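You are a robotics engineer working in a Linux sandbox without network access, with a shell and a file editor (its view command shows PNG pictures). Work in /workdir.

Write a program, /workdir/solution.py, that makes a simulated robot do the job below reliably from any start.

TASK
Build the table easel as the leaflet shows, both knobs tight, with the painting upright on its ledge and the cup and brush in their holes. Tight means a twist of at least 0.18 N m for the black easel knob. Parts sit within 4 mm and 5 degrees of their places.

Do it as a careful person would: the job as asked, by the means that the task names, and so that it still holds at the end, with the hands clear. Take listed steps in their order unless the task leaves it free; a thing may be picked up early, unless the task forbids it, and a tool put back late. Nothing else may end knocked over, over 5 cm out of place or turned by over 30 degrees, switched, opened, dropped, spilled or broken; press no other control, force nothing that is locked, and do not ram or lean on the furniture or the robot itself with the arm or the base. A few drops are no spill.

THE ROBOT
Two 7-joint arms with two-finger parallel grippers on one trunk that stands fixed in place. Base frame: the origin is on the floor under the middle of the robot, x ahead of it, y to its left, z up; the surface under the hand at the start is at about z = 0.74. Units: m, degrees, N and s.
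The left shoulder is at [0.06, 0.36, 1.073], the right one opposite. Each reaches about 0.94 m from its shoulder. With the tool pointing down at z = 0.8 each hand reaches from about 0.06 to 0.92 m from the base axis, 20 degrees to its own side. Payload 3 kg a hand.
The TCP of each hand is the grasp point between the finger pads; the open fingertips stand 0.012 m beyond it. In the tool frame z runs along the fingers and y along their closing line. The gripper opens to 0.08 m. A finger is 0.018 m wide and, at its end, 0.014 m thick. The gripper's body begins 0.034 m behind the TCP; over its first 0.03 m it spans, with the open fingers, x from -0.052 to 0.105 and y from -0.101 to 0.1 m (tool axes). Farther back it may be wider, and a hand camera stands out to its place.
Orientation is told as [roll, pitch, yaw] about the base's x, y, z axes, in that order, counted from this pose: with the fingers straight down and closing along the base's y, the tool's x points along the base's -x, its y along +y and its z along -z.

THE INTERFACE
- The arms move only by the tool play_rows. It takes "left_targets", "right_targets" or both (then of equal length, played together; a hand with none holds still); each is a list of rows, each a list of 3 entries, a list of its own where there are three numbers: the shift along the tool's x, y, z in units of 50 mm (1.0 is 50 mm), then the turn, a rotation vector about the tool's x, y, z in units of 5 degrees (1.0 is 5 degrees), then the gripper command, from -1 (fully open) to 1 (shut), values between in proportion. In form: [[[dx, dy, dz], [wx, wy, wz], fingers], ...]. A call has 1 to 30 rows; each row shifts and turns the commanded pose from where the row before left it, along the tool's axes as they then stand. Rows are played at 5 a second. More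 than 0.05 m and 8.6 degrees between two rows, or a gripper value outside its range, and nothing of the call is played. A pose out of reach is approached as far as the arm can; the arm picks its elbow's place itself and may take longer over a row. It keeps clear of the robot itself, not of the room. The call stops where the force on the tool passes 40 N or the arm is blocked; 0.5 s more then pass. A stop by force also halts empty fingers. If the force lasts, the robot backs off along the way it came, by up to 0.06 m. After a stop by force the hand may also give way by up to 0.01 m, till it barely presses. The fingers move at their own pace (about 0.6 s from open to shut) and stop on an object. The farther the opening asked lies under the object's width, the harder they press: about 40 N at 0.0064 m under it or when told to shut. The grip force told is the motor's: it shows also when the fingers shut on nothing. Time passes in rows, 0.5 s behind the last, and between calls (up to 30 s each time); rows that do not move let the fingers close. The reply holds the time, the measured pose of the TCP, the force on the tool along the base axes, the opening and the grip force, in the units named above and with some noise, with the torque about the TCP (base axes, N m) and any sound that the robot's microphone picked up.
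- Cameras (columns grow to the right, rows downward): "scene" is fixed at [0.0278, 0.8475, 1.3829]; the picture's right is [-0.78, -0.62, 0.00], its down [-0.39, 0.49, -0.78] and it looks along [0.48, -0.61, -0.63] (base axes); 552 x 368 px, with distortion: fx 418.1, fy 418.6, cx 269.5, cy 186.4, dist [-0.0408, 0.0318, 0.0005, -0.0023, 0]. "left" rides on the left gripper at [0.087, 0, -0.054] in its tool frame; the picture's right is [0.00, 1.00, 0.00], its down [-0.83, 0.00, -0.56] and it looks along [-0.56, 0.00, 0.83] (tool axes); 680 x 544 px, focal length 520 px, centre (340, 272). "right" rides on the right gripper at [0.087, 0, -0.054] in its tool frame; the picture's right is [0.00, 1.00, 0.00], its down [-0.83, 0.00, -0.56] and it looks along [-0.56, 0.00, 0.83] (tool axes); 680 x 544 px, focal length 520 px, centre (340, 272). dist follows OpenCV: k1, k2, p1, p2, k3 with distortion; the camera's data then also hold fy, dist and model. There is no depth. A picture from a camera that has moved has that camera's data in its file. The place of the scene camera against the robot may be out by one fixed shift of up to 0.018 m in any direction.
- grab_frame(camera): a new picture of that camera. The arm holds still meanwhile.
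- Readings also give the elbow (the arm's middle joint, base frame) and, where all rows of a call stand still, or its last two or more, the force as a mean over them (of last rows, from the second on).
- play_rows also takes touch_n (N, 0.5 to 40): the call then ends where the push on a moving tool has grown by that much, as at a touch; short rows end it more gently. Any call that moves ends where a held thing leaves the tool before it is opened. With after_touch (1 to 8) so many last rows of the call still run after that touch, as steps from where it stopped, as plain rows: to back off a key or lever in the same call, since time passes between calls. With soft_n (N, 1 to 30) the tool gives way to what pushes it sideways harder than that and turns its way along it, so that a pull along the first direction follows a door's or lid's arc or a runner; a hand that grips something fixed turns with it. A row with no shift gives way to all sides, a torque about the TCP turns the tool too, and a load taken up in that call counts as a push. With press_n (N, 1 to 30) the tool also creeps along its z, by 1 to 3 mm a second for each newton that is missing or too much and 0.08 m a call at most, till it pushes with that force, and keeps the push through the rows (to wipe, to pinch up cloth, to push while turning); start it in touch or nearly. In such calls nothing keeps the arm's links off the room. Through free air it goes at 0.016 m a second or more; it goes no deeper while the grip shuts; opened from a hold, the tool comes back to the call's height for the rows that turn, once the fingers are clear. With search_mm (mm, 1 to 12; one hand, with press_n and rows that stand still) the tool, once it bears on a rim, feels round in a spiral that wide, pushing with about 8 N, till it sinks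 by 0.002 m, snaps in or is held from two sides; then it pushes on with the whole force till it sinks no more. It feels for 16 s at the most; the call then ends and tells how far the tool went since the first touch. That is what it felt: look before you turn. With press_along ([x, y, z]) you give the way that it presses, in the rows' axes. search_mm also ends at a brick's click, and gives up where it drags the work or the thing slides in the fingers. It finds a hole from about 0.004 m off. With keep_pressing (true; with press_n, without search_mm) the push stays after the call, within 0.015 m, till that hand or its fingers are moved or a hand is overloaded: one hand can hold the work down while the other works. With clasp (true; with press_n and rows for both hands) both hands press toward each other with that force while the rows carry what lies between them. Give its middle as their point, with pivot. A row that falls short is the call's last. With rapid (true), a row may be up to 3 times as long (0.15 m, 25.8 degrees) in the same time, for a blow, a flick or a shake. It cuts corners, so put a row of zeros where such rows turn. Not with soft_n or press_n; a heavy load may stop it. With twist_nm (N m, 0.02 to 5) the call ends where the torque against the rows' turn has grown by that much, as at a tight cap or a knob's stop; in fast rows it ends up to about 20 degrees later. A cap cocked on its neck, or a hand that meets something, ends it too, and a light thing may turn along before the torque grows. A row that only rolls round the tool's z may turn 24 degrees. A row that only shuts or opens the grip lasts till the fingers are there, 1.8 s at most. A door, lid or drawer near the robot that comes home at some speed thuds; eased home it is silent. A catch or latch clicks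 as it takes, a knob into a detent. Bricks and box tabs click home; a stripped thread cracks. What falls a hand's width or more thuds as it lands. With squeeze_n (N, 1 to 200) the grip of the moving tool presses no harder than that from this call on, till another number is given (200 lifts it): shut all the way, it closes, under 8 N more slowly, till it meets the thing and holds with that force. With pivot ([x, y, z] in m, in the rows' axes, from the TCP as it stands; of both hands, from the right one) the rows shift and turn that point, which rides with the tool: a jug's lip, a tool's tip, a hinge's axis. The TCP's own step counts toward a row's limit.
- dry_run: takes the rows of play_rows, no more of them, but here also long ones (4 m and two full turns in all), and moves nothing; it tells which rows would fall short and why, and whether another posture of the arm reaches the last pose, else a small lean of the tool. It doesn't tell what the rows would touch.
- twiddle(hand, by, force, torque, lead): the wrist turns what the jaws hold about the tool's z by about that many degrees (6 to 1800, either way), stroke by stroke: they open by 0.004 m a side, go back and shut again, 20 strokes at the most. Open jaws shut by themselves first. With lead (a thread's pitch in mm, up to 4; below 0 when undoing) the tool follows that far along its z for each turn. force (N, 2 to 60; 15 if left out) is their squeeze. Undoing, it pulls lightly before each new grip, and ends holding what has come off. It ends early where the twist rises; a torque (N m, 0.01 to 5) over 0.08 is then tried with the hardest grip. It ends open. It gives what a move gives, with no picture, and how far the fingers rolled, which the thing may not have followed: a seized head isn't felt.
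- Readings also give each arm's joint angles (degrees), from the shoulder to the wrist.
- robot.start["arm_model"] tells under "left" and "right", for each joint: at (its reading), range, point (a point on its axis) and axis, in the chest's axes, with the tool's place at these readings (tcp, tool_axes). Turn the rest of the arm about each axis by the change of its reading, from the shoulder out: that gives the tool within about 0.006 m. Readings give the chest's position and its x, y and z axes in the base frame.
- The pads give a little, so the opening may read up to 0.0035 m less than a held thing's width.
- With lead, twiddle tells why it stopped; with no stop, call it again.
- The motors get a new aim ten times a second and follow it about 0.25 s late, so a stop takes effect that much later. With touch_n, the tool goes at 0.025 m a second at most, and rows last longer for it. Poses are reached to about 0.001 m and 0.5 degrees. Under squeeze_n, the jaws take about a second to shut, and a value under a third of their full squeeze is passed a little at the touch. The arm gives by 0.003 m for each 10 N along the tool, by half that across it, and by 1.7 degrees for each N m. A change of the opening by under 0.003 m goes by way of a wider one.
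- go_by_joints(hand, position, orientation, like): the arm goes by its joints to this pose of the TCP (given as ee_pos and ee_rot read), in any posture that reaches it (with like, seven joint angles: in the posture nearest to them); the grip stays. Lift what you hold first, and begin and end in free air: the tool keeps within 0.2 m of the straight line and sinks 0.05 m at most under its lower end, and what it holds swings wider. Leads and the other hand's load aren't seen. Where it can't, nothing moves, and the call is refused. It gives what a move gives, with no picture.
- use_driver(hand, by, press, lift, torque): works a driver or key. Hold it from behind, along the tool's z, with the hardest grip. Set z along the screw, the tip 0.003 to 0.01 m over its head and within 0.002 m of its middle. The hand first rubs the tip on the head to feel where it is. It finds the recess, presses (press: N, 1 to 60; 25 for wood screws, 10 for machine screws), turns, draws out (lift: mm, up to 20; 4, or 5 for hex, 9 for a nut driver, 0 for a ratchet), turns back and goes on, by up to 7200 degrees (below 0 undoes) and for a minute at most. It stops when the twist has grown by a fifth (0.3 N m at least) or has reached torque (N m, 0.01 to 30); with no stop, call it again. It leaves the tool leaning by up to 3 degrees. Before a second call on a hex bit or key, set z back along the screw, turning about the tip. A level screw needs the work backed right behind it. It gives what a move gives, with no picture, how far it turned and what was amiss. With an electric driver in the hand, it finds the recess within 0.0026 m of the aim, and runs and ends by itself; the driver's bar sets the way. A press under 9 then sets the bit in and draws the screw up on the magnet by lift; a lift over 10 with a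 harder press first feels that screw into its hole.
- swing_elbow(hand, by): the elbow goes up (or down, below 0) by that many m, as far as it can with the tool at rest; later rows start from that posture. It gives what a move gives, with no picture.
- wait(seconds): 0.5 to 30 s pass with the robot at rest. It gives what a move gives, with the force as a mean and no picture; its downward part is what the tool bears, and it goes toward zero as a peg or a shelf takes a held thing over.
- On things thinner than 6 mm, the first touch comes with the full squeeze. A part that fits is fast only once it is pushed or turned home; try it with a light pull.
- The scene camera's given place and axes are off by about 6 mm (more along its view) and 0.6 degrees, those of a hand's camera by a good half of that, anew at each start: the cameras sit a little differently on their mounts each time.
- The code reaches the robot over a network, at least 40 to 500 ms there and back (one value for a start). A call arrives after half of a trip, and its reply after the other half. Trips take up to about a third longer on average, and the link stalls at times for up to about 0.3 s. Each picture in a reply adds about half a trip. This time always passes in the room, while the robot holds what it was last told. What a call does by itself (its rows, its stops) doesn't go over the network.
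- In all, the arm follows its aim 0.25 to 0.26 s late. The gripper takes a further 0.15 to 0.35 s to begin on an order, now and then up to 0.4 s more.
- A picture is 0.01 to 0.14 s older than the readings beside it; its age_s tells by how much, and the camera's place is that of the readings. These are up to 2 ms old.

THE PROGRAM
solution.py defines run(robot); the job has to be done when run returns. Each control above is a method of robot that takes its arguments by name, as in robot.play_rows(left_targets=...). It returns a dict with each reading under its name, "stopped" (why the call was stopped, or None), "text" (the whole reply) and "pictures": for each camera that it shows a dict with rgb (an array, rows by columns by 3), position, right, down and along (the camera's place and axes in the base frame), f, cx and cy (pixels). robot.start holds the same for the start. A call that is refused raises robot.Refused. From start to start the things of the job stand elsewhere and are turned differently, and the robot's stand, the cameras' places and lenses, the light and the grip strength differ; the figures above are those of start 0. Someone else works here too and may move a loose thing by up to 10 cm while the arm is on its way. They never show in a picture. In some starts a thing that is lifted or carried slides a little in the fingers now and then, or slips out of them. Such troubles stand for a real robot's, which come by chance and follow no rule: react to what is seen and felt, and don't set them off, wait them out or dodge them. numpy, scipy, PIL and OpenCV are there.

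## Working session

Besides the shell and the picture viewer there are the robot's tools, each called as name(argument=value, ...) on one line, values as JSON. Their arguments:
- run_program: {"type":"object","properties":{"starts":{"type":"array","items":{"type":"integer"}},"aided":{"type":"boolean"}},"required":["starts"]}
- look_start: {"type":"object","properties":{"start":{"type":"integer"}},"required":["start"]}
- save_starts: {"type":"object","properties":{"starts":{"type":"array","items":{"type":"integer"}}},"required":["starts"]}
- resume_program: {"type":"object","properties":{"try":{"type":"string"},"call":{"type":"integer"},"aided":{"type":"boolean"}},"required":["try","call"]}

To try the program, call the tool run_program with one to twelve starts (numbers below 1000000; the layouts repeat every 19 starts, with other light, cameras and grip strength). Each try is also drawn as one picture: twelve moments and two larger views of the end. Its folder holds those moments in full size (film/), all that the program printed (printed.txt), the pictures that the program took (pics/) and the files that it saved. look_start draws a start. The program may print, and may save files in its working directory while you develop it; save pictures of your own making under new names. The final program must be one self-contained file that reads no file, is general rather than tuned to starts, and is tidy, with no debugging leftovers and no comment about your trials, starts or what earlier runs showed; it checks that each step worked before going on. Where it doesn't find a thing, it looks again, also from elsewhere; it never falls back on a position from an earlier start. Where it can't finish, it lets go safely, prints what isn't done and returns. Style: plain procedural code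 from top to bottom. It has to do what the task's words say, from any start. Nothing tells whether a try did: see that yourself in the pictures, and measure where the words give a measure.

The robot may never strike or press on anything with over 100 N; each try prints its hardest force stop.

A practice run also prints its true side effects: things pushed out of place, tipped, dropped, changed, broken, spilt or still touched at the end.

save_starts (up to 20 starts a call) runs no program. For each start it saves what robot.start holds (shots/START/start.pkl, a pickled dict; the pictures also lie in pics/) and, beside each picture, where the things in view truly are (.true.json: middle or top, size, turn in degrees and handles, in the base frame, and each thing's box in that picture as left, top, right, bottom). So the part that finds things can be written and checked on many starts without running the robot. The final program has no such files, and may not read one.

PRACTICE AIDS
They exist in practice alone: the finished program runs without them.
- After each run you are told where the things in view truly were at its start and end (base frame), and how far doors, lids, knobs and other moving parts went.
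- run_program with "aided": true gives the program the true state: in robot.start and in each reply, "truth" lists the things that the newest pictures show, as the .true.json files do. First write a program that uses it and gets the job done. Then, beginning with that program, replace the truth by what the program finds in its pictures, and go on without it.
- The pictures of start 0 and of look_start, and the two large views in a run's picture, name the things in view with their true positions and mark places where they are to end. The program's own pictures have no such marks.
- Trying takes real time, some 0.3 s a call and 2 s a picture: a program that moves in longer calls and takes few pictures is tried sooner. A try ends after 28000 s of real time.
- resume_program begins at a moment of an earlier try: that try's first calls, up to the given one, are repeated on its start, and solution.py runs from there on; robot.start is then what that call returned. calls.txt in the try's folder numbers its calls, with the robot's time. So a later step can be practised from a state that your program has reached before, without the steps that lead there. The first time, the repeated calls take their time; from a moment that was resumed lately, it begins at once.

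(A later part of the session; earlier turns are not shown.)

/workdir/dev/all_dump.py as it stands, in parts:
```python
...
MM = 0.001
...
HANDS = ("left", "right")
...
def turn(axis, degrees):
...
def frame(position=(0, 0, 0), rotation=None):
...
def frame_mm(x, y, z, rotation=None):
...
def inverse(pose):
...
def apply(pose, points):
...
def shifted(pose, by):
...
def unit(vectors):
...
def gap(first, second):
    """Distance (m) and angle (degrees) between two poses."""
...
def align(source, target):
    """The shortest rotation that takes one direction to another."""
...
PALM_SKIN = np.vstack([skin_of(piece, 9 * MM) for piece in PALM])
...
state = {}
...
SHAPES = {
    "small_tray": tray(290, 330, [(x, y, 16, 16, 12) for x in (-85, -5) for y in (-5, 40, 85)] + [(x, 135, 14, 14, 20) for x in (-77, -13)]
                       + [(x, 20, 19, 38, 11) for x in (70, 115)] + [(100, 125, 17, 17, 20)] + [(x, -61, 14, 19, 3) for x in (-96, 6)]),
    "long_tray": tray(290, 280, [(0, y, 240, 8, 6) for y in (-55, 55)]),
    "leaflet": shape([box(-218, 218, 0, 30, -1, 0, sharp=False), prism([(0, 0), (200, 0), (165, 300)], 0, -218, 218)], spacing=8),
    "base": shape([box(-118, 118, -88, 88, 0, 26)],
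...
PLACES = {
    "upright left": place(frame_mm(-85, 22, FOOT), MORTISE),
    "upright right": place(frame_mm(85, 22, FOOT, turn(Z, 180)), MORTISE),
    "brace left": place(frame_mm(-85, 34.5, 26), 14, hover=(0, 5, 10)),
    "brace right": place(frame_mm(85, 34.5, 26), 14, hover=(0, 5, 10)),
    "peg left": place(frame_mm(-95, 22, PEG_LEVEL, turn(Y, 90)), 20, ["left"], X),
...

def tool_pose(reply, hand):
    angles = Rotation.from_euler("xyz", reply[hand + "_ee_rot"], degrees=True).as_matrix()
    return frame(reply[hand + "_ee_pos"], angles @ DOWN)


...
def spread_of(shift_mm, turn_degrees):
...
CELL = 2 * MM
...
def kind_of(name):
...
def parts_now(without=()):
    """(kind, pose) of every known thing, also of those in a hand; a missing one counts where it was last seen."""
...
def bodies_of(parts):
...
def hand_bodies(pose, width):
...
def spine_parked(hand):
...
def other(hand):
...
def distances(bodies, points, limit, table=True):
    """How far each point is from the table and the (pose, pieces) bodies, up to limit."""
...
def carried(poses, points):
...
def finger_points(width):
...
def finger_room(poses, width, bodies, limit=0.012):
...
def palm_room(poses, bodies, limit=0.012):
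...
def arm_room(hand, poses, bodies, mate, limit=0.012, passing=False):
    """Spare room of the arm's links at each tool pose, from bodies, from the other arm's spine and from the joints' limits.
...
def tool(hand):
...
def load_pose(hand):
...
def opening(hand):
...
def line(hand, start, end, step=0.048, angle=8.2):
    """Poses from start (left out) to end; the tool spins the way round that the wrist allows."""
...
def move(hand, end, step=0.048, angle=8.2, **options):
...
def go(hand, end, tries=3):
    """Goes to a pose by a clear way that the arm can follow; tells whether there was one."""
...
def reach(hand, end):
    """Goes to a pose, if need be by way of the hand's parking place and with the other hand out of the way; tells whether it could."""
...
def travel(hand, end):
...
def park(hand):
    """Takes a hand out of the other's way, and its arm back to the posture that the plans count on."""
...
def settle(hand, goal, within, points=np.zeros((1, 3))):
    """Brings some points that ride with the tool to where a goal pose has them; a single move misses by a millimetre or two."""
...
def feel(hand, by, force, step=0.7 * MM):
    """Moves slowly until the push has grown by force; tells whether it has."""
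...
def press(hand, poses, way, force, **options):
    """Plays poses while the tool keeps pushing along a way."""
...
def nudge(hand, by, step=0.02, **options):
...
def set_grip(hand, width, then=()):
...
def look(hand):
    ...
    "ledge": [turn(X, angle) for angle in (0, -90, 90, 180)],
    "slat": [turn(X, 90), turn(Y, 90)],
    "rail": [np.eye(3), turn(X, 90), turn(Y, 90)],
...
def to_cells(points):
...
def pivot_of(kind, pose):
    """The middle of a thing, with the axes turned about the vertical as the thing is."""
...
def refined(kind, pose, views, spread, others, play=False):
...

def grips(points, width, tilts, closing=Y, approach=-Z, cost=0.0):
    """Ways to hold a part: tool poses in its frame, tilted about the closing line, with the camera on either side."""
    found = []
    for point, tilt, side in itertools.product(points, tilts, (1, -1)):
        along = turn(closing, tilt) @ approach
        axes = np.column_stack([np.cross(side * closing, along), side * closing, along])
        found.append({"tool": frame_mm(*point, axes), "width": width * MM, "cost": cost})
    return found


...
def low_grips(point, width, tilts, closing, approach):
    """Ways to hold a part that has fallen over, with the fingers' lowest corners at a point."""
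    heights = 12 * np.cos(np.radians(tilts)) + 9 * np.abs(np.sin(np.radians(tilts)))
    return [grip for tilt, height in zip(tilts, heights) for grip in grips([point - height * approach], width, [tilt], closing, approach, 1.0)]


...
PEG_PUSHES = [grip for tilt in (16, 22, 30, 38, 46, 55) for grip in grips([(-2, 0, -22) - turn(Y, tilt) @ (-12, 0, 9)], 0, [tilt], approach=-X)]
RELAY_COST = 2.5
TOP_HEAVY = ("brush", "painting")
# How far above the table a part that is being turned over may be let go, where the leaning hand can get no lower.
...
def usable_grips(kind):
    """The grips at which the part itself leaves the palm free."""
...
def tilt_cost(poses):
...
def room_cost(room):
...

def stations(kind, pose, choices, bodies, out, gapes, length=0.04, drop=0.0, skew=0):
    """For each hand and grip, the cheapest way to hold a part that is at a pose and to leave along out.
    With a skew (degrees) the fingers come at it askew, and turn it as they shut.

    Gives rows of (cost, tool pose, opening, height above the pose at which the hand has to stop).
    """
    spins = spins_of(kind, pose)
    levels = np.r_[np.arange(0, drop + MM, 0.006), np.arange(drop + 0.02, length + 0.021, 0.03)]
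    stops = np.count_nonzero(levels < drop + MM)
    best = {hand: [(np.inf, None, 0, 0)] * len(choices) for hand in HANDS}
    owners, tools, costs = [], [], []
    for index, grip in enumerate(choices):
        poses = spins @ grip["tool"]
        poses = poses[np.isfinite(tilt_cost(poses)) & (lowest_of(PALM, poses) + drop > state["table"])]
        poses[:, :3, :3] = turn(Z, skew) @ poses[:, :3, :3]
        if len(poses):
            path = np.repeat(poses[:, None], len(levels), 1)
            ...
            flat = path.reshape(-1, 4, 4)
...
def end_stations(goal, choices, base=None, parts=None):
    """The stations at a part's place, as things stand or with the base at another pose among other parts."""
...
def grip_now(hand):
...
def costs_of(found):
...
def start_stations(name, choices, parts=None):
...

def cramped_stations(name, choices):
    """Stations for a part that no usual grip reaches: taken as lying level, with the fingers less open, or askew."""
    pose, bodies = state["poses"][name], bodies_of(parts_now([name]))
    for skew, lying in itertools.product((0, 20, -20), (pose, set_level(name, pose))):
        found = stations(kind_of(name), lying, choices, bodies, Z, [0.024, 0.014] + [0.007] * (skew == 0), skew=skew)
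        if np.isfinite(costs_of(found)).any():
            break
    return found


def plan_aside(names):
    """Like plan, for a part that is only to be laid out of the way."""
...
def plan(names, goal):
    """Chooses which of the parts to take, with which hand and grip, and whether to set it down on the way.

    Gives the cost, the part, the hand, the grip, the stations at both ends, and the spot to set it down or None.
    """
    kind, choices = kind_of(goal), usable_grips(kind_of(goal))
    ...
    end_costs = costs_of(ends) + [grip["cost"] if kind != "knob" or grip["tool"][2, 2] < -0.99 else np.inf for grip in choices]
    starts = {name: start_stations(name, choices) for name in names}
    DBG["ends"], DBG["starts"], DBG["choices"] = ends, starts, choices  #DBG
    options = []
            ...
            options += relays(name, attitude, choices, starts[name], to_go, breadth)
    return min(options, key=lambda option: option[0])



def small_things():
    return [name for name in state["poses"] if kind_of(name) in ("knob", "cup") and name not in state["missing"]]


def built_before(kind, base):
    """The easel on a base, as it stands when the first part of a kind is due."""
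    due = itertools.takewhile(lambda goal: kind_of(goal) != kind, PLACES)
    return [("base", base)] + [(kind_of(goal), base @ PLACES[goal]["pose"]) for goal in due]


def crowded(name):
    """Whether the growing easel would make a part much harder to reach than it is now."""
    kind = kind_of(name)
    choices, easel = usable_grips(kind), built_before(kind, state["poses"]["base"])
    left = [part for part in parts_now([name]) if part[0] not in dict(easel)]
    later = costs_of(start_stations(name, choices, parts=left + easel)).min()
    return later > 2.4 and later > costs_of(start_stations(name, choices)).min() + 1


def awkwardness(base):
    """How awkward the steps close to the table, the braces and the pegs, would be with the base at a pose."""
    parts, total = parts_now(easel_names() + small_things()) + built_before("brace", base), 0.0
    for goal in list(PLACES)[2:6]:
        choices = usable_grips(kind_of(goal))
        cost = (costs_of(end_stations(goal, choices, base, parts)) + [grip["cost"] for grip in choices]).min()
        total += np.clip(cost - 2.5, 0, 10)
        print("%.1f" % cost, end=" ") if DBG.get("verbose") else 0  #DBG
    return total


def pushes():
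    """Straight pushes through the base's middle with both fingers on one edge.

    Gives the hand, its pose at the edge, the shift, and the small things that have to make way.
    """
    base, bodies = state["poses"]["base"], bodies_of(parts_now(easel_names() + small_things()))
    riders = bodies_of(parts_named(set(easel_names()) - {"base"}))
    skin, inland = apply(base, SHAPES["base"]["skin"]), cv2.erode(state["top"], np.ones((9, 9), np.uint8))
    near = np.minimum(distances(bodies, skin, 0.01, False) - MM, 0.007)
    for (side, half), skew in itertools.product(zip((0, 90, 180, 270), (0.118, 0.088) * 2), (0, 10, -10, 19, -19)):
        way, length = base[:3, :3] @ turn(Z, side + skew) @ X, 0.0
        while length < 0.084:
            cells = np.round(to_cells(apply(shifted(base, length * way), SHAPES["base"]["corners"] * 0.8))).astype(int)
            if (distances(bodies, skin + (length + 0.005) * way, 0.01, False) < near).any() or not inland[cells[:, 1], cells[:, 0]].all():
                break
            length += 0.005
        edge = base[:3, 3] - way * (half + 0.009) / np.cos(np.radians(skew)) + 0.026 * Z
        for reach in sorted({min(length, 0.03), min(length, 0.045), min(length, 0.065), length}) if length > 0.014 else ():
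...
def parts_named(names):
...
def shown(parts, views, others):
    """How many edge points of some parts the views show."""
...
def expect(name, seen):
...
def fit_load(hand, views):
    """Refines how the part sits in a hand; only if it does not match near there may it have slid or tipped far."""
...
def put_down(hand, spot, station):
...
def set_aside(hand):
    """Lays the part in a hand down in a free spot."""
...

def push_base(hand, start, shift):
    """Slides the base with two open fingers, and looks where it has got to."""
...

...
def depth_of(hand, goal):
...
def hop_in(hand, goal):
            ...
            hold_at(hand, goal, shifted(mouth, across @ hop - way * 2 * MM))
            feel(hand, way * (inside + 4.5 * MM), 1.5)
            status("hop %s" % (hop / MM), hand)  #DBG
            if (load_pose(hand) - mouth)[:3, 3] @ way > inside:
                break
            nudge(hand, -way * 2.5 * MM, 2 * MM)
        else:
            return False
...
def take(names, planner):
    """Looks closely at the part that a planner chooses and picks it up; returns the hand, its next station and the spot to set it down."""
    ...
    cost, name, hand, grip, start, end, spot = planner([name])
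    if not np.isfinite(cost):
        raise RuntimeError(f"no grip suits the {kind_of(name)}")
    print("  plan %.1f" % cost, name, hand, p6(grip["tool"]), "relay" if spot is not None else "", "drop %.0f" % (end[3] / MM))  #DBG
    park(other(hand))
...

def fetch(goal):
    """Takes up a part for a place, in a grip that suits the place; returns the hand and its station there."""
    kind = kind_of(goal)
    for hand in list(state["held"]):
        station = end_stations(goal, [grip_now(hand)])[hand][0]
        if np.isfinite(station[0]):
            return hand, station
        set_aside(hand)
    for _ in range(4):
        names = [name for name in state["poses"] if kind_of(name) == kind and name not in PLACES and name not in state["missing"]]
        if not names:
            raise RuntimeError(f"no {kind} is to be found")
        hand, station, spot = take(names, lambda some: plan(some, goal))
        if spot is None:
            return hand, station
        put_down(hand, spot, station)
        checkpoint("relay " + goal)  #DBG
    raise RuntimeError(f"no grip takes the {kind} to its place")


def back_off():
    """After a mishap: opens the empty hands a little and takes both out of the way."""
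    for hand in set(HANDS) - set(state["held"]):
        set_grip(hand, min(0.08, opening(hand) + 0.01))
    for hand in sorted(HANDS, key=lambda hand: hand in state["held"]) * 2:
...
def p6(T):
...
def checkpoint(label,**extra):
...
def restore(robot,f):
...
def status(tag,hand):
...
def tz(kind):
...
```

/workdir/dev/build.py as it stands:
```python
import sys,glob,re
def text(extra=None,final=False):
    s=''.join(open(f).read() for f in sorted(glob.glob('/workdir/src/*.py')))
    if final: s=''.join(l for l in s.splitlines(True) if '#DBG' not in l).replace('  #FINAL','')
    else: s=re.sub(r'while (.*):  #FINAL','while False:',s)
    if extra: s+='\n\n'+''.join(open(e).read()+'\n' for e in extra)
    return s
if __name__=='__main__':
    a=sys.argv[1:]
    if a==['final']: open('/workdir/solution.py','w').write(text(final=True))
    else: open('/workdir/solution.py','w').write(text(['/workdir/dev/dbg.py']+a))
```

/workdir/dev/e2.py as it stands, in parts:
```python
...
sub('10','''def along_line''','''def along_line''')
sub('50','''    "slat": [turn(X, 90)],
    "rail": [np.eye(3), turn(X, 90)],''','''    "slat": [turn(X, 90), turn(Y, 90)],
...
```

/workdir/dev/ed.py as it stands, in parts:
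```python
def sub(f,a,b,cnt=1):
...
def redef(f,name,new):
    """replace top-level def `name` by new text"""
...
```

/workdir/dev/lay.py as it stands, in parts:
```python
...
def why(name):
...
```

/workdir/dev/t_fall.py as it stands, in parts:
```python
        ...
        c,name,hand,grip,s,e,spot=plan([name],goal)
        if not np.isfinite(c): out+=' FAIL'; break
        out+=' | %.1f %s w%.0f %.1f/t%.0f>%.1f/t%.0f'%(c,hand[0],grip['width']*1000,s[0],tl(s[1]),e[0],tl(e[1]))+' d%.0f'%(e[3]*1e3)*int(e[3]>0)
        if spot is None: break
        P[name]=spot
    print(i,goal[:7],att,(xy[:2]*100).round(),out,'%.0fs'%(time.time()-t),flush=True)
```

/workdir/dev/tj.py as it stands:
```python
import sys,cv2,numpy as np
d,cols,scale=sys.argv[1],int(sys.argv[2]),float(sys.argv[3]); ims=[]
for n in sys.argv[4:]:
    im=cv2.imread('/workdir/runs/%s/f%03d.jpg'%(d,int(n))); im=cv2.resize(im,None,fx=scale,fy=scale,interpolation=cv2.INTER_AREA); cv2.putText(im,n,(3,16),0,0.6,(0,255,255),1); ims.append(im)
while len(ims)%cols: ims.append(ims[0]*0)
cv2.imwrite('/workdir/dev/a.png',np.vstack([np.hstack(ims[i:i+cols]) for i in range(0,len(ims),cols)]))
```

```bash
cd /workdir/dev; grep -n "CELL =" ../src/*.py; grep -n "MAP_CORNER" ../src/32*.py | head -2; cat > e1.py <<'E'
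from ed import *
# grips
sub('60','''def grips(points, width, tilts, closing=Y, approach=-Z, cost=0.0):
    """Ways to hold a part: tool poses in its frame, tilted about the closing line, with the camera on either side."""''','''def grips(points, width, tilts, closing=Y, approach=-Z, cost=0.0, sink=0):
    """Ways to hold a part: tool poses in its frame, tilted about the closing line, with the camera on either side.
    Sink is how much deeper (mm) the fingers should go where there is room."""''')
sub('60','"width": width * MM, "cost": cost})','"width": width * MM, "cost": cost, "sink": sink * MM})')
sub('60','width, [tilt], closing, approach, 1.0)]','width, [tilt], closing, approach, 1.0, 3)]')
sub('60','RELAY_COST = 2.5\n','''# Shut fingers with their tips on a point.
PRESSES = low_grips(np.zeros(3), 0, [0, 25, 45], Y, -Z)
RELAY_COST = 2.5
''')
sub('60','drop=0.0, skew=0):','drop=0.0, skew=None):')
sub('60','With a skew (degrees) the fingers come at it askew, and turn it as they shut.','With a skew (degrees) the fingers close level and that much askew, and turn the part as they shut.')
sub('60','''        poses[:, :3, :3] = turn(Z, skew) @ poses[:, :3, :3]
''','''        if skew is not None:
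            poses = poses[np.abs(poses[:, 2, 1]) < 0.3]
            for tool_pose in poses:
                tool_pose[:3, :3] = turn(Z, skew) @ align(tool_pose[:3, 1], unit(tool_pose[:3, 1] * (1, 1, 0))) @ tool_pose[:3, :3]
'''.replace('tool_pose','one'))
redef('60','cramped_stations','''
def cramped_stations(name, choices):
    """Stations for a part that no usual grip reaches: with the fingers less open, closing level, or askew."""
    kind, pose, bodies = kind_of(name), state["poses"][name], bodies_of(parts_now([name]))
    pose = shifted(pose, Z * np.clip(-distances(bodies, apply(pose, SHAPES[kind]["skin"]), 0.01).min(), 0, 2 * MM))
    for skew, gapes in ((0, [0.024, 0.014, 0.007]), (None, [0.007]), (20, [0.024, 0.014]), (-20, [0.024, 0.014])):
        found = stations(kind, pose, choices, bodies, Z, gapes, skew=skew)
        if np.isfinite(costs_of(found)).any():
            break
    return found
''')
sub('60','''    starts = {name: start_stations(name, choices) for name in names}
''','''    if kind == "slat":
        end_costs = np.minimum(end_costs, [7 - 40 * abs(grip["tool"][0, 3]) if grip["sink"] else np.inf for grip in choices])
    starts = {name: start_stations(name, choices) for name in names}
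''')
sub('60','''    Gives the cost, the part, the hand, the grip, the stations at both ends, and the spot to set it down or None.
''','''    A slat that lies flat is taken by its edges and has no station at its place, since it goes to the other hand first.

    Gives the cost, the part, the hand, the grip, the stations at both ends, and the spot to set it down or None.
''')
sub('60','''on the way.

    A slat''','''on the way.
    A slat''')
sub('60','''    return min(options, key=lambda option: option[0])



def small_things''','''    return min(options, key=lambda option: option[0])


def drawn_back(poses, by):
    return poses @ frame(-by * Z)


def meetings(hand, goal):
    """Ways to pass a slat that a hand holds by its edges: that hand's pose, the other hand's grip,
    and the turn that makes the edge which it takes the top."""
    taker, name, choices = other(hand), state["held"][hand][0], [grip for grip in usable_grips("slat") if not grip["sink"]]
    costs = np.minimum(costs_of(end_stations(goal, choices))[HANDS.index(taker)], 6) + [grip["cost"] for grip in choices]
    offers = list(itertools.product((np.eye(4), frame_mm(0, 0, 39, turn(X, 180))), choices))
    takes = np.array([state["held"][hand][1] @ side @ grip["tool"] for side, grip in offers])
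    skin, bodies = np.vstack([PALM_SKIN, finger_points(0.03)]), bodies_of(parts_now([name]))
    room = np.min([distances(hand_bodies(drawn_back(tool(hand), leaving), 0.055), carried(drawn_back(tool(hand) @ takes, coming), skin), 0.04, False).min(1)
                   for leaving, coming in ((0, 0), (0, 0.04), (0.04, 0))], axis=0)
    costs = np.tile(costs, 2) - 60 * room + 100 * (room < 0.018) + 100 * (np.linalg.norm(takes[:, :3, 3], axis=1) < 0.075)
    spots = list(itertools.product((0.42, 0.5, 0.58), (-0.15, 0, 0.15), state["table"] + np.array([0.16, 0.26, 0.36])))
    for k in [k for k in np.argsort(costs)[:6] if costs[k] < 50]:
        attitude = align(unit(Z + takes[k, :3, 2]), -Z)
        poses = np.array([frame(spot, turn(Z, spin) @ attitude) for spot in spots for spin in range(0, 360, 15)])
        poses = poses[poses[:, 1, 2] * (1 if hand == "left" else -1) < -0.3]
        room = np.min([np.minimum(palm_room(drawn_back(tools, by), bodies), arm_room(arm, drawn_back(tools, by), bodies, spine_parked(other(arm))))
                       for arm, tools in ((hand, poses), (taker, poses @ takes[k])) for by in (0, 0.17)], axis=0)
        best = np.argmax(room - 0.01 * poses[:, 2, 3])
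        if room[best] > 3 * MM:
            yield poses[best], *offers[k][::-1]


def free_run(name, bodies, way, most, clear, inset):
    """How far a part can slide along a way, keeping clear of bodies and of the table's edge."""
    model, pose = SHAPES[kind_of(name)], state["poses"][name]
    skin, inland = apply(pose, model["skin"]), CELL * cv2.distanceTransform(state["top"], cv2.DIST_L2, 3)
    near = np.minimum(distances(bodies, skin, 0.01, False) - MM, clear)
    for length in np.arange(0, most, 0.005):
        columns, rows = np.round(to_cells(apply(pose, 0.8 * model["corners"] + 0.2 * model["middle"]) + length * way)).astype(int).T
        inset = min(inset, inland[rows, columns].min()) if length == 0 else inset
        if (distances(bodies, skin + (length + 0.005) * way, 0.01, False) < near).any() or inland[rows, columns].min() < inset:
            return length
    return most


def drags(name):
    """Ways to draw a low part into the open under shut fingertips: the cost, the hand, its pose on the part, and the shift."""
    kind, pose, bodies = kind_of(name), state["poses"][name], bodies_of(parts_now([name]))
    skin, pivot, choices = apply(pose, SHAPES[kind]["skin"]), pivot_of(kind, pose), usable_grips(kind)
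    length = np.ptp(SHAPES[kind]["corners"], axis=0).max()
    spots = [apply(pivot, share * length * X) for share in (0, 0.35, -0.35)[:3 if length > 0.1 else 1]]
    tops = [(*spot[:2], skin[np.linalg.norm((skin - spot)[:, :2], axis=1) < 0.012, 2].max()) for spot in spots]
    tools = np.array([frame(top, turn(Z, spin)) @ grip["tool"] for top in tops for spin in range(0, 360, 30) for grip in PRESSES])
    effort = lambda poses: room_cost(np.minimum(4 * finger_room(poses, 0, bodies, 0.003), palm_room(poses, bodies)))
    own = tilt_cost(tools) + 40 * np.linalg.norm(tools[:, :2, 3] - pivot[:2, 3], axis=1) + effort(tools) + effort(frame(0.03 * Z) @ tools)
    tools, own = tools[np.argsort(own)[:30]], np.sort(own)[:30]
    for way in [turn(Z, heading) @ pivot[:3, 0] for heading in range(0, 360, 30)] if np.ptp(skin[:, 2]) < 0.037 and np.isfinite(own[0]) else []:
        run = free_run(name, bodies, way, 0.12, 2 * MM, 0.05)
        for shift in [reach * way for reach in {min(run, 0.06), run} if reach > 0.018]:
            later = costs_of(stations(kind, shifted(pose, shift), choices, bodies, Z, [0.024, 0.012])).min()
            merit = min(later, 12) - 40 * distances(bodies, (pivot[:3, 3] + shift + 0.06 * Z)[None], 0.1, False)[0] + 10 * np.linalg.norm(shift)
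            costs = own + np.max([effort(frame(share * shift) @ tools) for share in np.linspace(0.2, 1, 5)], axis=0)
            for hand in HANDS:
                path = np.vstack([frame(by) @ tools for by in (0 * Z, shift, 0.09 * Z)])
                total = costs + room_cost(arm_room(hand, path, bodies, spine_parked(other(hand))).reshape(3, -1).min(0))
                if np.isfinite(total.min()):
                    yield merit + total.min(), hand, tools[total.argmin()], shift


def small_things''')
sub('60','''    skin, inland = apply(base, SHAPES["base"]["skin"]), cv2.erode(state["top"], np.ones((9, 9), np.uint8))
    near = np.minimum(distances(bodies, skin, 0.01, False) - MM, 0.007)
''','''    skin = apply(base, SHAPES["base"]["skin"])
''')
sub('60','''        way, length = base[:3, :3] @ turn(Z, side + skew) @ X, 0.0
        while length < 0.084:
            cells = np.round(to_cells(apply(shifted(base, length * way), SHAPES["base"]["corners"] * 0.8))).astype(int)
            if (distances(bodies, skin + (length + 0.005) * way, 0.01, False) < near).any() or not inland[cells[:, 1], cells[:, 0]].all():
                break
            length += 0.005
''','''        way = base[:3, :3] @ turn(Z, side + skew) @ X
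        length = free_run("base", bodies, way, 0.085, 7 * MM, 4.5 * CELL)
''')
sub('50','"slat": [turn(X, 90), turn(Y, 90)],','"slat": [turn(X, 90)],')
# pick
redef('80','pick','''
def note_grip(hand, name, pose, grip):
    """Notes that a hand has shut on a part at a pose; the pads set it straight between them."""
    held = inverse(tool(hand)) @ pose
    held = held if gap(held, inverse(grip["tool"]))[1] < 8 else inverse(grip["tool"])
    held = frame(rotation=align((held @ grip["tool"])[:3, 1], Y)) @ held
    state["held"][hand], state["bite"][hand] = (name, shifted(held, -Y * (held @ grip["tool"])[1, 3])), opening(hand)


def holds(hand, grip):
    return -3.5 * MM < opening(hand) - grip["width"] < 2.5 * MM


def pick(hand, name, grip, station):
    """Grips a part and lifts it; where the fingertips have to go near to the ground, they feel for it first."""
    _, planned, width, _ = station
    depths = np.arange(0, 10, 0.25) * MM
    room = finger_room(np.array([shifted(planned, -depth * Z) for depth in depths]), width, bodies_of(parts_now([name])))
    spare = depths[np.r_[room[:-1] < 0, True].argmax()]
    sink = np.clip(spare - MM, 0, grip["sink"])
    at = planned = shifted(planned, -sink * Z)
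    spare -= sink
    set_grip(hand, width)
    travel(hand, shifted(at, 0.04 * Z))
    settle(hand, shifted(at, 0.04 * Z), MM)
    views, others = [look(hand)], parts_now([name])
    pose, quality = refined(kind_of(name), state["poses"][name], views, spread_of(1.5, 1.5), others, True)
    print("    last look %.2f" % quality, (apply(pose, SHAPES[kind_of(name)]["middle"]) - apply(state["poses"][name], SHAPES[kind_of(name)]["middle"])) / MM)  #DBG
    expect(name, quality > 0.4 or shown(parts_named([name]), views, others) < 50)
    if nudge(hand, -0.034 * Z, 0.004, touch_n=5):
        nudge(hand, 0.05 * Z, 0.008)
        expect(name, False)
    if feel(hand, (at[2, 3] - tool(hand)[2, 3] - (spare < 6 * MM) * (spare + 3 * MM)) * Z, 3):
        at = shifted(at, np.clip(tool(hand)[2, 3] + max(spare * (spare < 6 * MM), MM) - at[2, 3], -3 * MM, 3 * MM) * Z)
    for rise in (0, 1.3 * MM, 2.6 * MM):
        settle(hand, shifted(at, rise * Z), 0.8 * MM)
        set_grip(hand, 0)
        print("    pick", name, "width %.1f" % (opening(hand) / MM), p6(inverse(at) @ tool(hand)), "dz %.1f" % ((at - planned)[2, 3] / MM), spare / MM, sink / MM)  #DBG
        if opening(hand) < grip["width"] + 2.5 * MM:
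            break
        set_grip(hand, width)
    if not holds(hand, grip):
        set_grip(hand, width)
        nudge(hand, 0.05 * Z, 0.008)
        expect(name, False)
    note_grip(hand, name, shifted(state["poses"].pop(name), (at - planned)[:3, 3]), grip)
    state["tried"].pop(name, None)
    nudge(hand, 0.04 * Z, 0.008)
''')
sub('80','''def push_base(''','''def hand_over(hand, goal):
    """Passes a slat that is held by its edges to the other hand, which takes it by its faces."""
    name, taker = state["held"][hand][0], other(hand)
    park(taker)
    set_grip(taker, 0.03)
    for giving, grip, side in meetings(hand, goal):
        if reach(hand, giving) and go(taker, drawn_back(load_pose(hand) @ side @ grip["tool"], 0.17), 8):
            break
    else:
        park(taker)
        set_aside(hand)
        raise RuntimeError("the hands cannot meet")
    fit_load(hand, [look(taker), look(hand)])
    at = load_pose(hand) @ side @ grip["tool"]
    try:
        if not move(taker, drawn_back(at, 0.03), 0.005, touch_n=4):
            settle(taker, drawn_back(at, 0.03), MM)
            if not move(taker, at, 0.003, touch_n=3):
                set_grip(taker, 0)
        status("handed %s" % p6(grip["tool"]), taker)  #DBG
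        if not holds(taker, grip):
            raise RuntimeError("the other hand missed the slat")
        note_grip(taker, name, load_pose(hand) @ side, grip)
        del state["held"][hand]
    finally:
        for empty in set(HANDS) - set(state["held"]):
            set_grip(empty, 0.055 if empty == hand else 0.03)
            move(empty, drawn_back(state["aim"][empty], 0.17), 0.015)
    park(hand)


def draw_out(name):
    """Draws a part that no grip reaches into the open, if there is a way."""
    _, hand, at, shift = min(drags(name), key=lambda drag: drag[0], default=[None] * 4)
    if hand:
        print("  drag", hand, p6(at), shift / MM, tz(kind_of(name)))  #DBG
        park(other(hand))
        set_grip(hand, 0)
        travel(hand, shifted(at, 0.03 * Z))
        settle(hand, shifted(at, 0.03 * Z), MM)
        nudge(hand, -0.024 * Z, 0.004, touch_n=4) or feel(hand, -0.012 * Z, 3)
        state["missing"].add(name)
        state["poses"][name] = shifted(state["poses"][name], shift)
        press(hand, [state["aim"][hand]] * 4 + line(hand, state["aim"][hand], shifted(state["aim"][hand], shift), 0.005), -Z, 4, soft_n=10)
        status("dragged %s" % (p6(tool(hand)) - p6(at))[:3], hand)  #DBG
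        nudge(hand, 0.04 * Z, 0.008)


def push_base(''')
sub('80','''            feel(hand, way * (inside + 4.5 * MM), 1.5)
            status("hop %s" % (hop / MM), hand)  #DBG
            if (load_pose(hand) - mouth)[:3, 3] @ way > inside:
''','''            feel(hand, way * (inside + 4.5 * MM), 1.5)
            if kind_of(goal) == "peg" and 4.5 * MM < depth_of(hand, goal) < inside:
                feel(hand, way * 5 * MM, 3)
            status("hop %s" % (hop / MM), hand)  #DBG
            if (load_pose(hand) - mouth)[:3, 3] @ way > inside:
''')
sub('90','''    if not np.isfinite(cost):
        raise''','''    if not np.isfinite(cost):
        draw_out(name)
        raise''')
redef('90','fetch','''
def fetch(goal):
    """Takes up a part for a place, in a grip that suits the place; returns the hand and its station there."""
    kind = kind_of(goal)
    for _ in range(5):
        for hand, (name, _) in list(state["held"].items()):
            if kind_of(name) == kind == "slat" and opening(hand) > 0.02:
                hand_over(hand, goal)
                hand = other(hand)
            station = end_stations(goal, [grip_now(hand)])[hand][0]
            if kind_of(name) == kind and np.isfinite(station[0]):
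                return hand, station
            set_aside(hand)
        names = [name for name in state["poses"] if kind_of(name) == kind and name not in PLACES and name not in state["missing"]]
        if not names:
            raise RuntimeError(f"no {kind} is to be found")
        hand, station, spot = take(names, lambda some: plan(some, goal))
        if spot is not None:
            put_down(hand, spot, station)
            checkpoint("relay " + goal)  #DBG
        elif np.isfinite(station[0]):
            return hand, station
    raise RuntimeError(f"no grip takes the {kind} to its place")
''')
E
python3 e1.py; cat env.py; cat > t1.py <<'E'
from env import *
import time
for f,n,g in [('046_start58/c0976','rail','rail placed'),('046_start52/c0371','brace 1','brace right'),('046_start57/c0896','slat 2','slat high')]:
    restore(None,'../runs/%s.pkl'%f); t=time.time()
    r=plan([n],g); print(f,r[0],r[2],None if r[3] is None else p6(r[3]['tool']),r[6] is not None,'%.1f s'%(time.time()-t))
    for c,h,at,s in sorted(drags(n),key=lambda d:d[0])[:4]: print('  %.1f'%c,h,p6(at),s*1000)
    print('%.1f s'%(time.time()-t))
_,name,hand,grip,st,_,_=r
for hand in HANDS:
  for grip in [g for g in usable_grips('slat') if g['sink']][::5]:
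    state['held']={hand:(name,inverse(grip['tool']))}; t=time.time(); state['poses'].pop(name,0)
    m=next(meetings(hand,'slat high'),None)
    print(hand,p6(grip['tool']).round(),m and (p6(m[0]).round(),p6(m[1]['tool']).round()),'%.1f s'%(time.time()-t))
E
python3 t1.py
```

```text
../src/32_colour.py:18:CELL = 2 * MM
19:MAP_CORNER = np.array([0.16, -0.70])
58:        pixels, local = project(view, np.array([(*MAP_CORNER + CELL * np.array(step), height) for step in ((0, 1), (1, 0), (0, 0))]))
import sys,re,glob,time; sys.path.insert(0,'/workdir/dev')
import build
exec(compile(build.text(['/workdir/dev/dbg.py']),'/workdir/dev/all_dump.py','exec'))
open('/workdir/dev/all_dump.py','w').write(build.text(['/workdir/dev/dbg.py']))
046_start58/c0976 inf left [-20.   0.  15. 180.  15. 180.] False 0.8 s
  10.4 left [552.56 293.75 766.32 180.    25.    90.  ] [ 1.02 39.99  0.  ]
  10.4 left [552.56 293.75 766.32 180.    25.    90.  ] [23.49 38.38  0.  ]
  10.4 left [552.56 293.75 766.32 180.    25.    90.  ] [52.71 28.66  0.  ]
  10.7 left [552.56 293.75 766.32 180.    25.    90.  ] [65.89 35.83  0.  ]
1.9 s
046_start52/c0371 inf left [  0.  14.  24. 180.  62.  90.] False 0.4 s
  0.1 left [631.29 161.11 791.14 180.   -45.    90.  ] [-77.55 -91.57   0.  ]
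  0.2 left [631.29 161.11 791.14 180.   -45.    90.  ] [ 20.26 -56.47   0.  ]
  0.4 left [631.29 161.11 791.14 180.   -45.    90.  ] [-38.78 -45.79   0.  ]
  0.5 left [631.29 161.11 791.14 180.   -45.    90.  ] [ -21.38 -118.08    0.  ]
2.8 s
046_start57/c0896 10.466885951883306 right [  65.    10.2   19.5  -90.     0.  -180. ] True 5.8 s
5.9 s
left [-65.  10.  20.  90.   0.   0.] (array([ 580., -150., 1000., -138.,  -18., -165.]), array([ 15.,   0.,  39., 180.,  26.,   0.])) 1.8 s
left [ -65.   13.   20.  -90.    0. -150.] (array([ 580., -150., 1000.,  131.,   18.,    8.]), array([ 15.,   0.,  39., 180.,  26.,   0.])) 1.5 s
left [-40.  13.  20.  90.   0.  20.] (array([ 580.,    0., 1000., -133.,   -9., -159.]), array([ 50.,   0.,  36., 180.,  13.,   0.])) 1.7 s
left [ -40.   13.   20.  -90.    0. -138.] (array([ 580., -150., 1000.,  131.,    7.,    1.]), array([ 50.,   0.,  36., 180.,  13.,   0.])) 1.6 s
left [-15.  13.  20.  90.   0.  30.] (array([ 580., -150.,  900., -132.,   -8., -176.]), array([ 64.,   0.,  36., 180.,  13.,   0.])) 1.8 s
left [  15.   10.   20.  -90.    0. -180.] (array([ 580.,    0., 1000., -136.,   -9., -173.]), array([-64.,   0.,  36., 180.,  13., 180.])) 1.7 s
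left [ 15.  13.  20.  90.   0. -42.] (array([ 580., -150., 1000.,  131.,    7.,    1.]), array([-64.,   0.,  36., 180.,  13., 180.])) 1.9 s
left [ 40.  13.  20. -90.   0. 160.] (array([ 580.,    0., 1000., -133.,   -9., -159.]), array([-50.,   0.,  36., 180.,  13., 180.])) 1.5 s
left [65. 10. 20. 90.  0.  0.] (array([ 580.,  150., 1000., -138.,   18.,  165.]), array([-15.,   0.,  39., 180.,  26., 180.])) 1.5 s
left [ 65.  13.  20. -90.   0. 150.] (array([ 580.,  150., 1000., -131.,  -18., -157.]), array([-15.,   0.,  39., 180.,  26., 180.])) 1.5 s
right [-65.  10.  20.  90.   0.   0.] (array([ 580.,  150., 1100., -136.,   -8.,    6.]), array([ 10.,   0.,  39., 180., -12., 180.])) 1.6 s
right [ -65.   13.   20.  -90.    0. -150.] (array([ 580., -150., 1000.,  132.,    8., -178.]), array([ 15.,   0.,  39., 180.,  12.,   0.])) 1.5 s
right [-40.  13.  20.  90.   0.  20.] (array([ 580.,  150., 1100., -133.,   -9.,    6.]), array([ 57.,   0.,  36., 180.,  13.,   0.])) 1.7 s
right [ -40.   13.   20.  -90.    0. -138.] (array([ 580.,  150., 1000., -131.,    7.,   -1.]), array([ 57.,   0.,  36., 180.,  13.,   0.])) 1.5 s
right [-15.  13.  20.  90.   0.  30.] (array([ 580.,  150., 1100., -132.,   -8.,    4.]), array([ 57.,   0.,  36., 180.,  13.,   0.])) 1.7 s
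right [  15.   10.   20.  -90.    0. -180.] (array([ 580.,  150., 1100., -136.,   -9.,    7.]), array([-64.,   0.,  36., 180., -13.,   0.])) 1.8 s
right [ 15.  13.  20.  90.   0. -42.] (array([ 500.,  150., 1000.,  131.,    7., -164.]), array([-57.,   0.,  36., 180.,  13., 180.])) 1.8 s
right [ 40.  13.  20. -90.   0. 160.] (array([ 580.,  150., 1100., -133.,   -9.,    6.]), array([-57.,   0.,  36., 180.,  13., 180.])) 1.8 s
right [65. 10. 20. 90.  0.  0.] (array([ 580., -150., 1000.,  136.,    8., -174.]), array([-15.,   0.,  39., 180.,  12., 180.])) 1.6 s
right [ 65.  13.  20. -90.   0. 150.] (array([ 580.,  150., 1100., -132.,   -8.,    2.]), array([-15.,   0.,  39., 180.,  12., 180.])) 1.5 s
```

```bash
cd /workdir/dev; export OMP_NUM_THREADS=1 OPENBLAS_NUM_THREADS=1; cat > t1.py <<'E'
from lay import *
restore(None,'../runs/046_start58/c0976.pkl'); n='rail'
P=state['poses']; print(p6(P['long_tray']),p6(P['base']),p6(P['leaflet']))
for c,h,at,s in sorted(drags(n),key=lambda d:d[0]): print('  %.1f'%c,h,p6(at),s*1000)
b=bodies_of(parts_now([n]))
print([free_run(n,b,turn(Z,a)@X,0.2,0.002,0.05) for a in range(0,360,30)])
p0=P[n].copy()
for s in [(-0.12,0,0),(-0.12,0.02,0),(0.12,0,0),(0,0.04,0),(0,0.02,0),(-0.17,0,0)]:
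    P[n]=shifted(p0,np.array(s)); ch=usable_grips(n); print(s,costs_of(start_stations(n,ch)).min(),costs_of(cramped_stations(n,ch)).min())
P[n]=shifted(p0,np.array((-0.12,0,0))); why(n)
E
python3 t1.py; python3 tj.py 046_start58 3 0.5 138 139 140
```

```text
[614.93 494.04 740.77  -0.13  -0.1  -92.03] [559.99 177.58 740.     0.03   0.02   0.54] [855.62 197.51 745.57  -1.11   0.19 -80.62]
  10.4 left [552.56 293.75 766.32 180.    25.    90.  ] [ 1.02 39.99  0.  ]
  10.4 left [552.56 293.75 766.32 180.    25.    90.  ] [23.49 38.38  0.  ]
  10.4 left [552.56 293.75 766.32 180.    25.    90.  ] [52.71 28.66  0.  ]
  10.7 left [552.56 293.75 766.32 180.    25.    90.  ] [65.89 35.83  0.  ]
  11.0 left [552.56 293.75 766.32 180.    25.    90.  ] [59.98 -1.54  0.  ]
  11.8 left [552.56 293.75 766.32 180.    25.    90.  ] [119.96  -3.07   0.  ]
[np.float64(0.18), np.float64(0.075), np.float64(0.045), np.float64(0.04), np.float64(0.005), np.float64(0.005), np.float64(0.005), np.float64(0.005), np.float64(0.005), np.float64(0.005), np.float64(0.005), np.float64(0.015)]
(-0.12, 0, 0) 0.8856785719121166 0.07996285603841867
(-0.12, 0.02, 0) 0.8856785719121166 0.07996285603841867
(0.12, 0, 0) inf 4.062378314091153
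(0, 0.04, 0) inf inf
(0, 0.02, 0) inf inf
(-0.17, 0, 0) 0.0006041137599608395 0.0002966302483963144
[-20.   0.  15. 180.  15. 180.] f 0.4 p 12.0 left -13.9 (-24) right 12.0 (35) max 0.0004 0.012 0.012
[-20.   0.  15. 180. -15.   0.] f 0.4 p 12.0 left -13.9 (-24) right 12.0 (40) max 0.0004 0.012 0.012
[-20.   0.  15. 180.   0. 180.] f 2.1 p -0.5 left -0.9 (2) right 12.0 (36) max 0.0021 -0.0005 0.012
[-20.   0.  15. 180.   0.   0.] f 2.1 p -0.7 left -0.9 (2) right 12.0 (36) max 0.0021 -0.0007 0.012
[-20.   0.  15. 180. -15. 180.] f 0.2 p -8.7 left 7.7 (19) right -14.1 (23) max 0.0002 -0.0082 0.012
[-20.   0.  15. 180.  15.   0.] f 0.2 p -8.2 left 7.7 (19) right -14.2 (23) max 0.0002 -0.0048 0.012
[  0.   0.  15. 180.  15. 180.] f -1.3 p -8.5 left 9.4 (23) right -27.8 (16) max -0.0013 -0.003 0.012
[  0.   0.  15. 180. -15.   0.] f -1.3 p -8.6 left 9.4 (23) right -27.7 (16) max -0.0013 -0.0031 0.012
[  0.   0.  15. 180.   0. 180.] f 0.3 p -6.8 left 0.1 (4) right 5.6 (32) max 0.0003 -0.0068 0.0057
[  0.   0.  15. 180.   0.   0.] f 0.3 p -6.8 left 0.1 (4) right 5.6 (32) max 0.0003 -0.0068 0.0057
[  0.   0.  15. 180. -15. 180.] f -1.3 p -8.6 left 9.4 (23) right -27.7 (16) max -0.0013 -0.0031 0.012
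[  0.   0.  15. 180.  15.   0.] f -1.3 p -8.5 left 9.4 (23) right -27.8 (16) max -0.0013 -0.003 0.012
[ 20.   0.  15. 180.  15. 180.] f 0.2 p -8.2 left 7.7 (19) right -14.2 (23) max 0.0002 -0.0048 0.012
[ 20.   0.  15. 180. -15.   0.] f 0.2 p -8.7 left 7.7 (19) right -14.1 (23) max 0.0002 -0.0082 0.012
[ 20.   0.  15. 180.   0. 180.] f 2.1 p -0.7 left -0.9 (2) right 12.0 (36) max 0.0021 -0.0007 0.012
[ 20.   0.  15. 180.   0.   0.] f 2.1 p -0.5 left -0.9 (2) right 12.0 (36) max 0.0021 -0.0005 0.012
[ 20.   0.  15. 180. -15. 180.] f 0.4 p 12.0 left -13.9 (-24) right 12.0 (40) max 0.0004 0.012 0.012
[ 20.   0.  15. 180.  15.   0.] f 0.4 p 12.0 left -13.9 (-24) right 12.0 (35) max 0.0004 0.012 0.012
[  0.   0.  18. 180.   0. 180.] f 0.2 p -6.5 left 0.4 (5) right 6.6 (32) max 0.0002 -0.0065 0.0066
[  0.   0.  18. 180.   0.   0.] f 0.2 p -6.5 left 0.4 (5) right 6.6 (32) max 0.0002 -0.0065 0.0066
[ 15.   0.  16. 180. -15. 180.] f 0.8 p 11.1 left -13.5 (-23) right 12.0 (40) max 0.0008 0.0111 0.012
[ 15.   0.  16. 180.  15.   0.] f 0.8 p 11.2 left -13.5 (-23) right 12.0 (35) max 0.0008 0.0112 0.012
[ 15.   0.  16. 180. -30. 180.] f -0.2 p 12.0 left -27.3 (-51) right 12.0 (41) max -0.0002 0.012 0.012
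[ 15.   0.  16. 180.  30.   0.] f -0.2 p 7.4 left -27.3 (-51) right 6.7 (17) max -0.0002 0.0074 0.0067
[ 15.   0.  16. 180.  45.   0.] f -0.2 p -21.1 left -40.1 (-76) right -1.7 (1) max -0.0002 -0.0211 -0.0017
[ 40.   0.  16. 180. -15. 180.] f 1.2 p 12.0 left -15.2 (-26) right 12.0 (42) max 0.0012 0.012 0.012
[ 40.   0.  16. 180.  15.   0.] f 1.2 p 12.0 left -15.2 (-26) right 12.0 (32) max 0.0012 0.012 0.012
[ 40.   0.  16. 180. -30. 180.] f 0.2 p 12.0 left -29.4 (-55) right 12.0 (42) max 0.0002 0.012 0.012
[ 40.   0.  16. 180.  30.   0.] f 0.2 p 7.8 left -29.4 (-55) right 5.1 (14) max 0.0002 0.0078 0.0051
[ 40.   0.  16. 180.  45.   0.] f 0.2 p -20.8 left -42.3 (-81) right -2.9 (-2) max 0.0002 -0.0208 -0.0029
[ 62.   0.  16. 180. -15. 180.] f 1.5 p 12.0 left -16.8 (-30) right 12.0 (42) max 0.0015 0.012 0.012
[ 62.   0.  16. 180.  15.   0.] f 1.5 p 12.0 left -16.8 (-30) right 12.0 (29) max 0.0015 0.012 0.012
[ 62.   0.  16. 180. -30. 180.] f 0.5 p 12.0 left -31.4 (-59) right 12.0 (43) max 0.0005 0.012 0.012
[ 62.   0.  16. 180.  30.   0.] f 0.5 p 8.1 left -31.4 (-59) right 3.8 (12) max 0.0005 0.0081 0.0038
[ 62.   0.  16. 180. -45. 180.] f 0.5 p 8.7 left -44.3 (-85) right 12.0 (32) max 0.0005 0.0087 0.012
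[ 62.   0.  16. 180.  45.   0.] f 0.5 p -20.4 left -44.3 (-85) right -3.8 (-4) max 0.0005 -0.0204 -0.0038
[-15.   0.  16. 180.  15. 180.] f 0.8 p 11.2 left -13.5 (-23) right 12.0 (35) max 0.0008 0.0112 0.012
[-15.   0.  16. 180. -15.   0.] f 0.8 p 11.1 left -13.5 (-23) right 12.0 (40) max 0.0008 0.0111 0.012
[-15.   0.  16. 180.  30. 180.] f -0.2 p 7.4 left -27.3 (-51) right 6.7 (17) max -0.0002 0.0074 0.0067
[-15.   0.  16. 180. -30.   0.] f -0.2 p 12.0 left -27.3 (-51) right 12.0 (41) max -0.0002 0.012 0.012
[-15.   0.  16. 180.  45. 180.] f -0.2 p -21.1 left -40.1 (-76) right -1.7 (1) max -0.0002 -0.0211 -0.0017
[-40.   0.  16. 180.  15. 180.] f 1.2 p 12.0 left -15.2 (-26) right 12.0 (32) max 0.0012 0.012 0.012
[-40.   0.  16. 180. -15.   0.] f 1.2 p 12.0 left -15.2 (-26) right 12.0 (42) max 0.0012 0.012 0.012
[-40.   0.  16. 180.  30. 180.] f 0.2 p 7.8 left -29.4 (-55) right 5.1 (14) max 0.0002 0.0078 0.0051
[-40.   0.  16. 180. -30.   0.] f 0.2 p 12.0 left -29.4 (-55) right 12.0 (42) max 0.0002 0.012 0.012
[-40.   0.  16. 180.  45. 180.] f 0.2 p -20.8 left -42.3 (-81) right -2.9 (-2) max 0.0002 -0.0208 -0.0029
[-62.   0.  16. 180.  15. 180.] f 1.5 p 12.0 left -16.8 (-30) right 12.0 (29) max 0.0015 0.012 0.012
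[-62.   0.  16. 180. -15.   0.] f 1.5 p 12.0 left -16.8 (-30) right 12.0 (42) max 0.0015 0.012 0.012
[-62.   0.  16. 180.  30. 180.] f 0.5 p 8.1 left -31.4 (-59) right 3.8 (12) max 0.0005 0.0081 0.0038
[-62.   0.  16. 180. -30.   0.] f 0.5 p 12.0 left -31.4 (-59) right 12.0 (43) max 0.0005 0.012 0.012
[-62.   0.  16. 180.  45. 180.] f 0.5 p -20.4 left -44.3 (-85) right -3.8 (-4) max 0.0005 -0.0204 -0.0038
[-62.   0.  16. 180. -45.   0.] f 0.5 p 8.7 left -44.3 (-85) right 12.0 (32) max 0.0005 0.0087 0.012
```

View /workdir/dev/a.png

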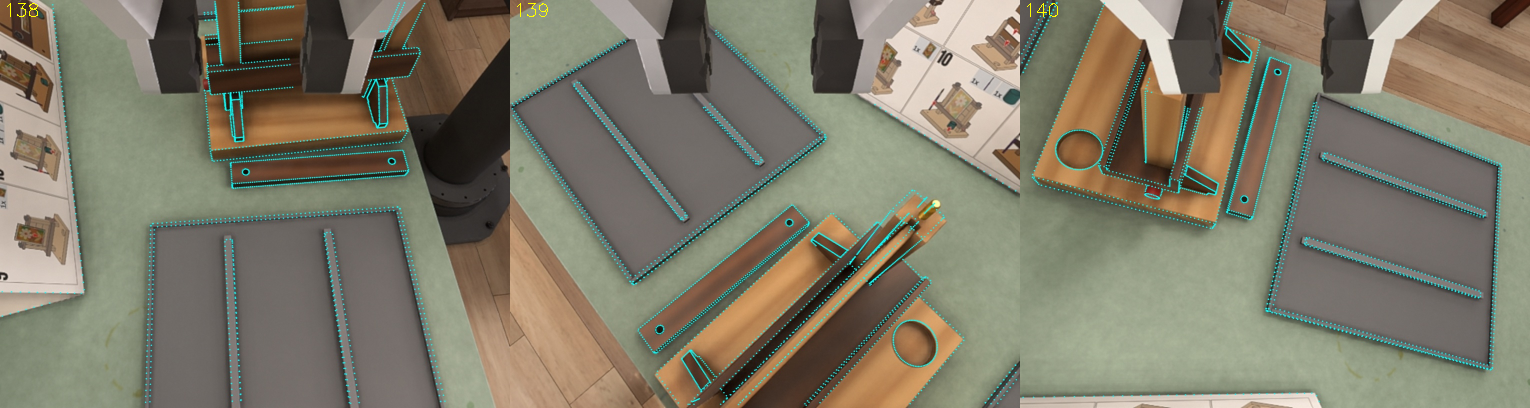

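```bash
cd /workdir/dev; export OMP_NUM_THREADS=1 OPENBLAS_NUM_THREADS=1; cat > e1.py <<'E'
from ed import *
sub('60','run = free_run(name, bodies, way, 0.12, 2 * MM, 0.05)','run = free_run(name, bodies, way, 0.18, 2 * MM, 0.05)')
sub('60','{min(run, 0.06), run} if reach','{min(run, 0.05), min(run, 0.1), min(run, 0.14), run} if reach')
sub('60','choices, bodies, Z, [0.024, 0.012])).min()\n            merit','choices, bodies, Z, [0.024, 0.014], skew=0)).min()\n            merit')
sub('60','for share in np.linspace(0.2, 1, 5)], axis=0)','for share in np.linspace(0, 1, 8)], axis=0)')
sub('80','''        press(hand, [state["aim"][hand]] * 4 + line(hand, state["aim"][hand], shifted(state["aim"][hand], shift), 0.005), -Z, 4, soft_n=10)''','''        press(hand, [shifted(state["aim"][hand], shift * max(0, row - 4) / 25) for row in range(30)], -Z, 4, soft_n=10)''')
E
python3 e1.py; cat > t1.py <<'E'
from env import *
import time
for f,n,g in [('046_start58/c0976','rail','rail placed'),('046_start52/c0371','brace 1','brace right')]:
    restore(None,'../runs/%s.pkl'%f); t=time.time()
    for c,h,at,s in sorted(drags(n),key=lambda d:d[0])[:4]: print('  %.1f'%c,h,p6(at),s*1000)
    print('%.1f s'%(time.time()-t))
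E
python3 t1.py
python3 - <<'E'
s=open('t_fall.py').read()
s=s.replace("        if not np.isfinite(c): out+=' FAIL'; break\n","""        if not np.isfinite(c):
            d=min(drags(name),key=lambda d:d[0],default=None)
            if d is None: out+=' FAIL'; break
            out+=' | drag %.1f %s'%(d[0],(d[3][:2]*1000).round()); P[name]=shifted(P[name],d[3]); continue
""").replace("range(5)","range(6)").replace("        if spot is None: break\n","        if spot is None: out+=' HANDOVER'*(not np.isfinite(e[0])); break\n")
open('t_fall.py','w').write(s)
E
(timeout 280 python3 t_fall.py 1 0 4 8 12 > p1.txt 2>&1 &) ; timeout 280 python3 t_fall.py 2 2 7 13 15 > p2.txt 2>&1; sleep 5; cat p1.txt p2.txt | cut -c1-190
```

```text
  3.4 left [552.56 293.75 766.32 180.    25.    90.  ] [179.94  -4.61   0.  ]
  10.3 left [552.56 293.75 766.32 180.    25.    90.  ] [43.93 23.88  0.  ]
  10.4 left [552.56 293.75 766.32 180.    25.    90.  ] [ 1.02 39.99  0.  ]
  10.4 left [552.56 293.75 766.32 180.    25.    90.  ] [23.49 38.38  0.  ]
1.5 s
  -0.5 left [631.29 161.11 791.14 180.   -45.    90.  ] [-116.33 -137.36    0.  ]
  0.0 left [631.29 161.11 791.14 180.   -45.    90.  ] [ -90.48 -106.83    0.  ]
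  0.2 left [631.29 161.11 791.14 180.   -45.    90.  ] [-17.81 -98.4    0.  ]
  0.2 left [631.29 161.11 791.14 180.   -45.    90.  ] [-64.63 -76.31   0.  ]
4.2 s
0 brace r 0 [48. 12.]  | drag -0.5 [-31.  33.] | 19.4 r w45 3.0/t22>6.5/t68 d24 | 6.3 l w10 2.4/t41>3.9/t41 3s
0 brace l 1 [ 47. -24.]  | 17.6 l w45 4.7/t22>6.3/t68 d24 | 3.2 l w10 0.4/t29>2.5/t29 2s
0 slat lo 0 [54. 12.]  FAIL 2s
0 slat hi 0 [47. -5.]  FAIL 2s
2 brace r 0 [ 36. -35.]  | 20.0 l w45 1.9/t22>4.4/t68 d12 | 5.2 r w10 0.0/t0>0.0/t0 | 2.7 l w10 1.2/t55>1.4/t55 2s
2 brace l 1 [45.  2.]  | drag 1.5 [-148.   22.] | 24.1 r w47 2.2/t0>1.0/t0 | 16.3 l w45 2.2/t45>4.4/t45 d24 | 6.2 r w10 2.5/t25>3.1/t25 5s
Traceback (most recent call last):
  File "/workdir/dev/t_fall.py", line 23, in <module>
    out+=' | %.1f %s w%.0f %.1f/t%.0f>%.1f/t%.0f'%(c,hand[0],grip['width']*1000,s[0],tl(s[1]),e[0],tl(e[1]))+' d%.0f'%(e[3]*1e3)*int(e[3]>0)
                                                                                                   ~~^^^^^^
  File "/workdir/dev/t_fall.py", line 2, in tl
    def tl(P): return np.degrees(np.arccos(np.clip(-P[2,2],-1,1)))
                                                    ~^^^^^
TypeError: 'NoneType' object is not subscriptable
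```

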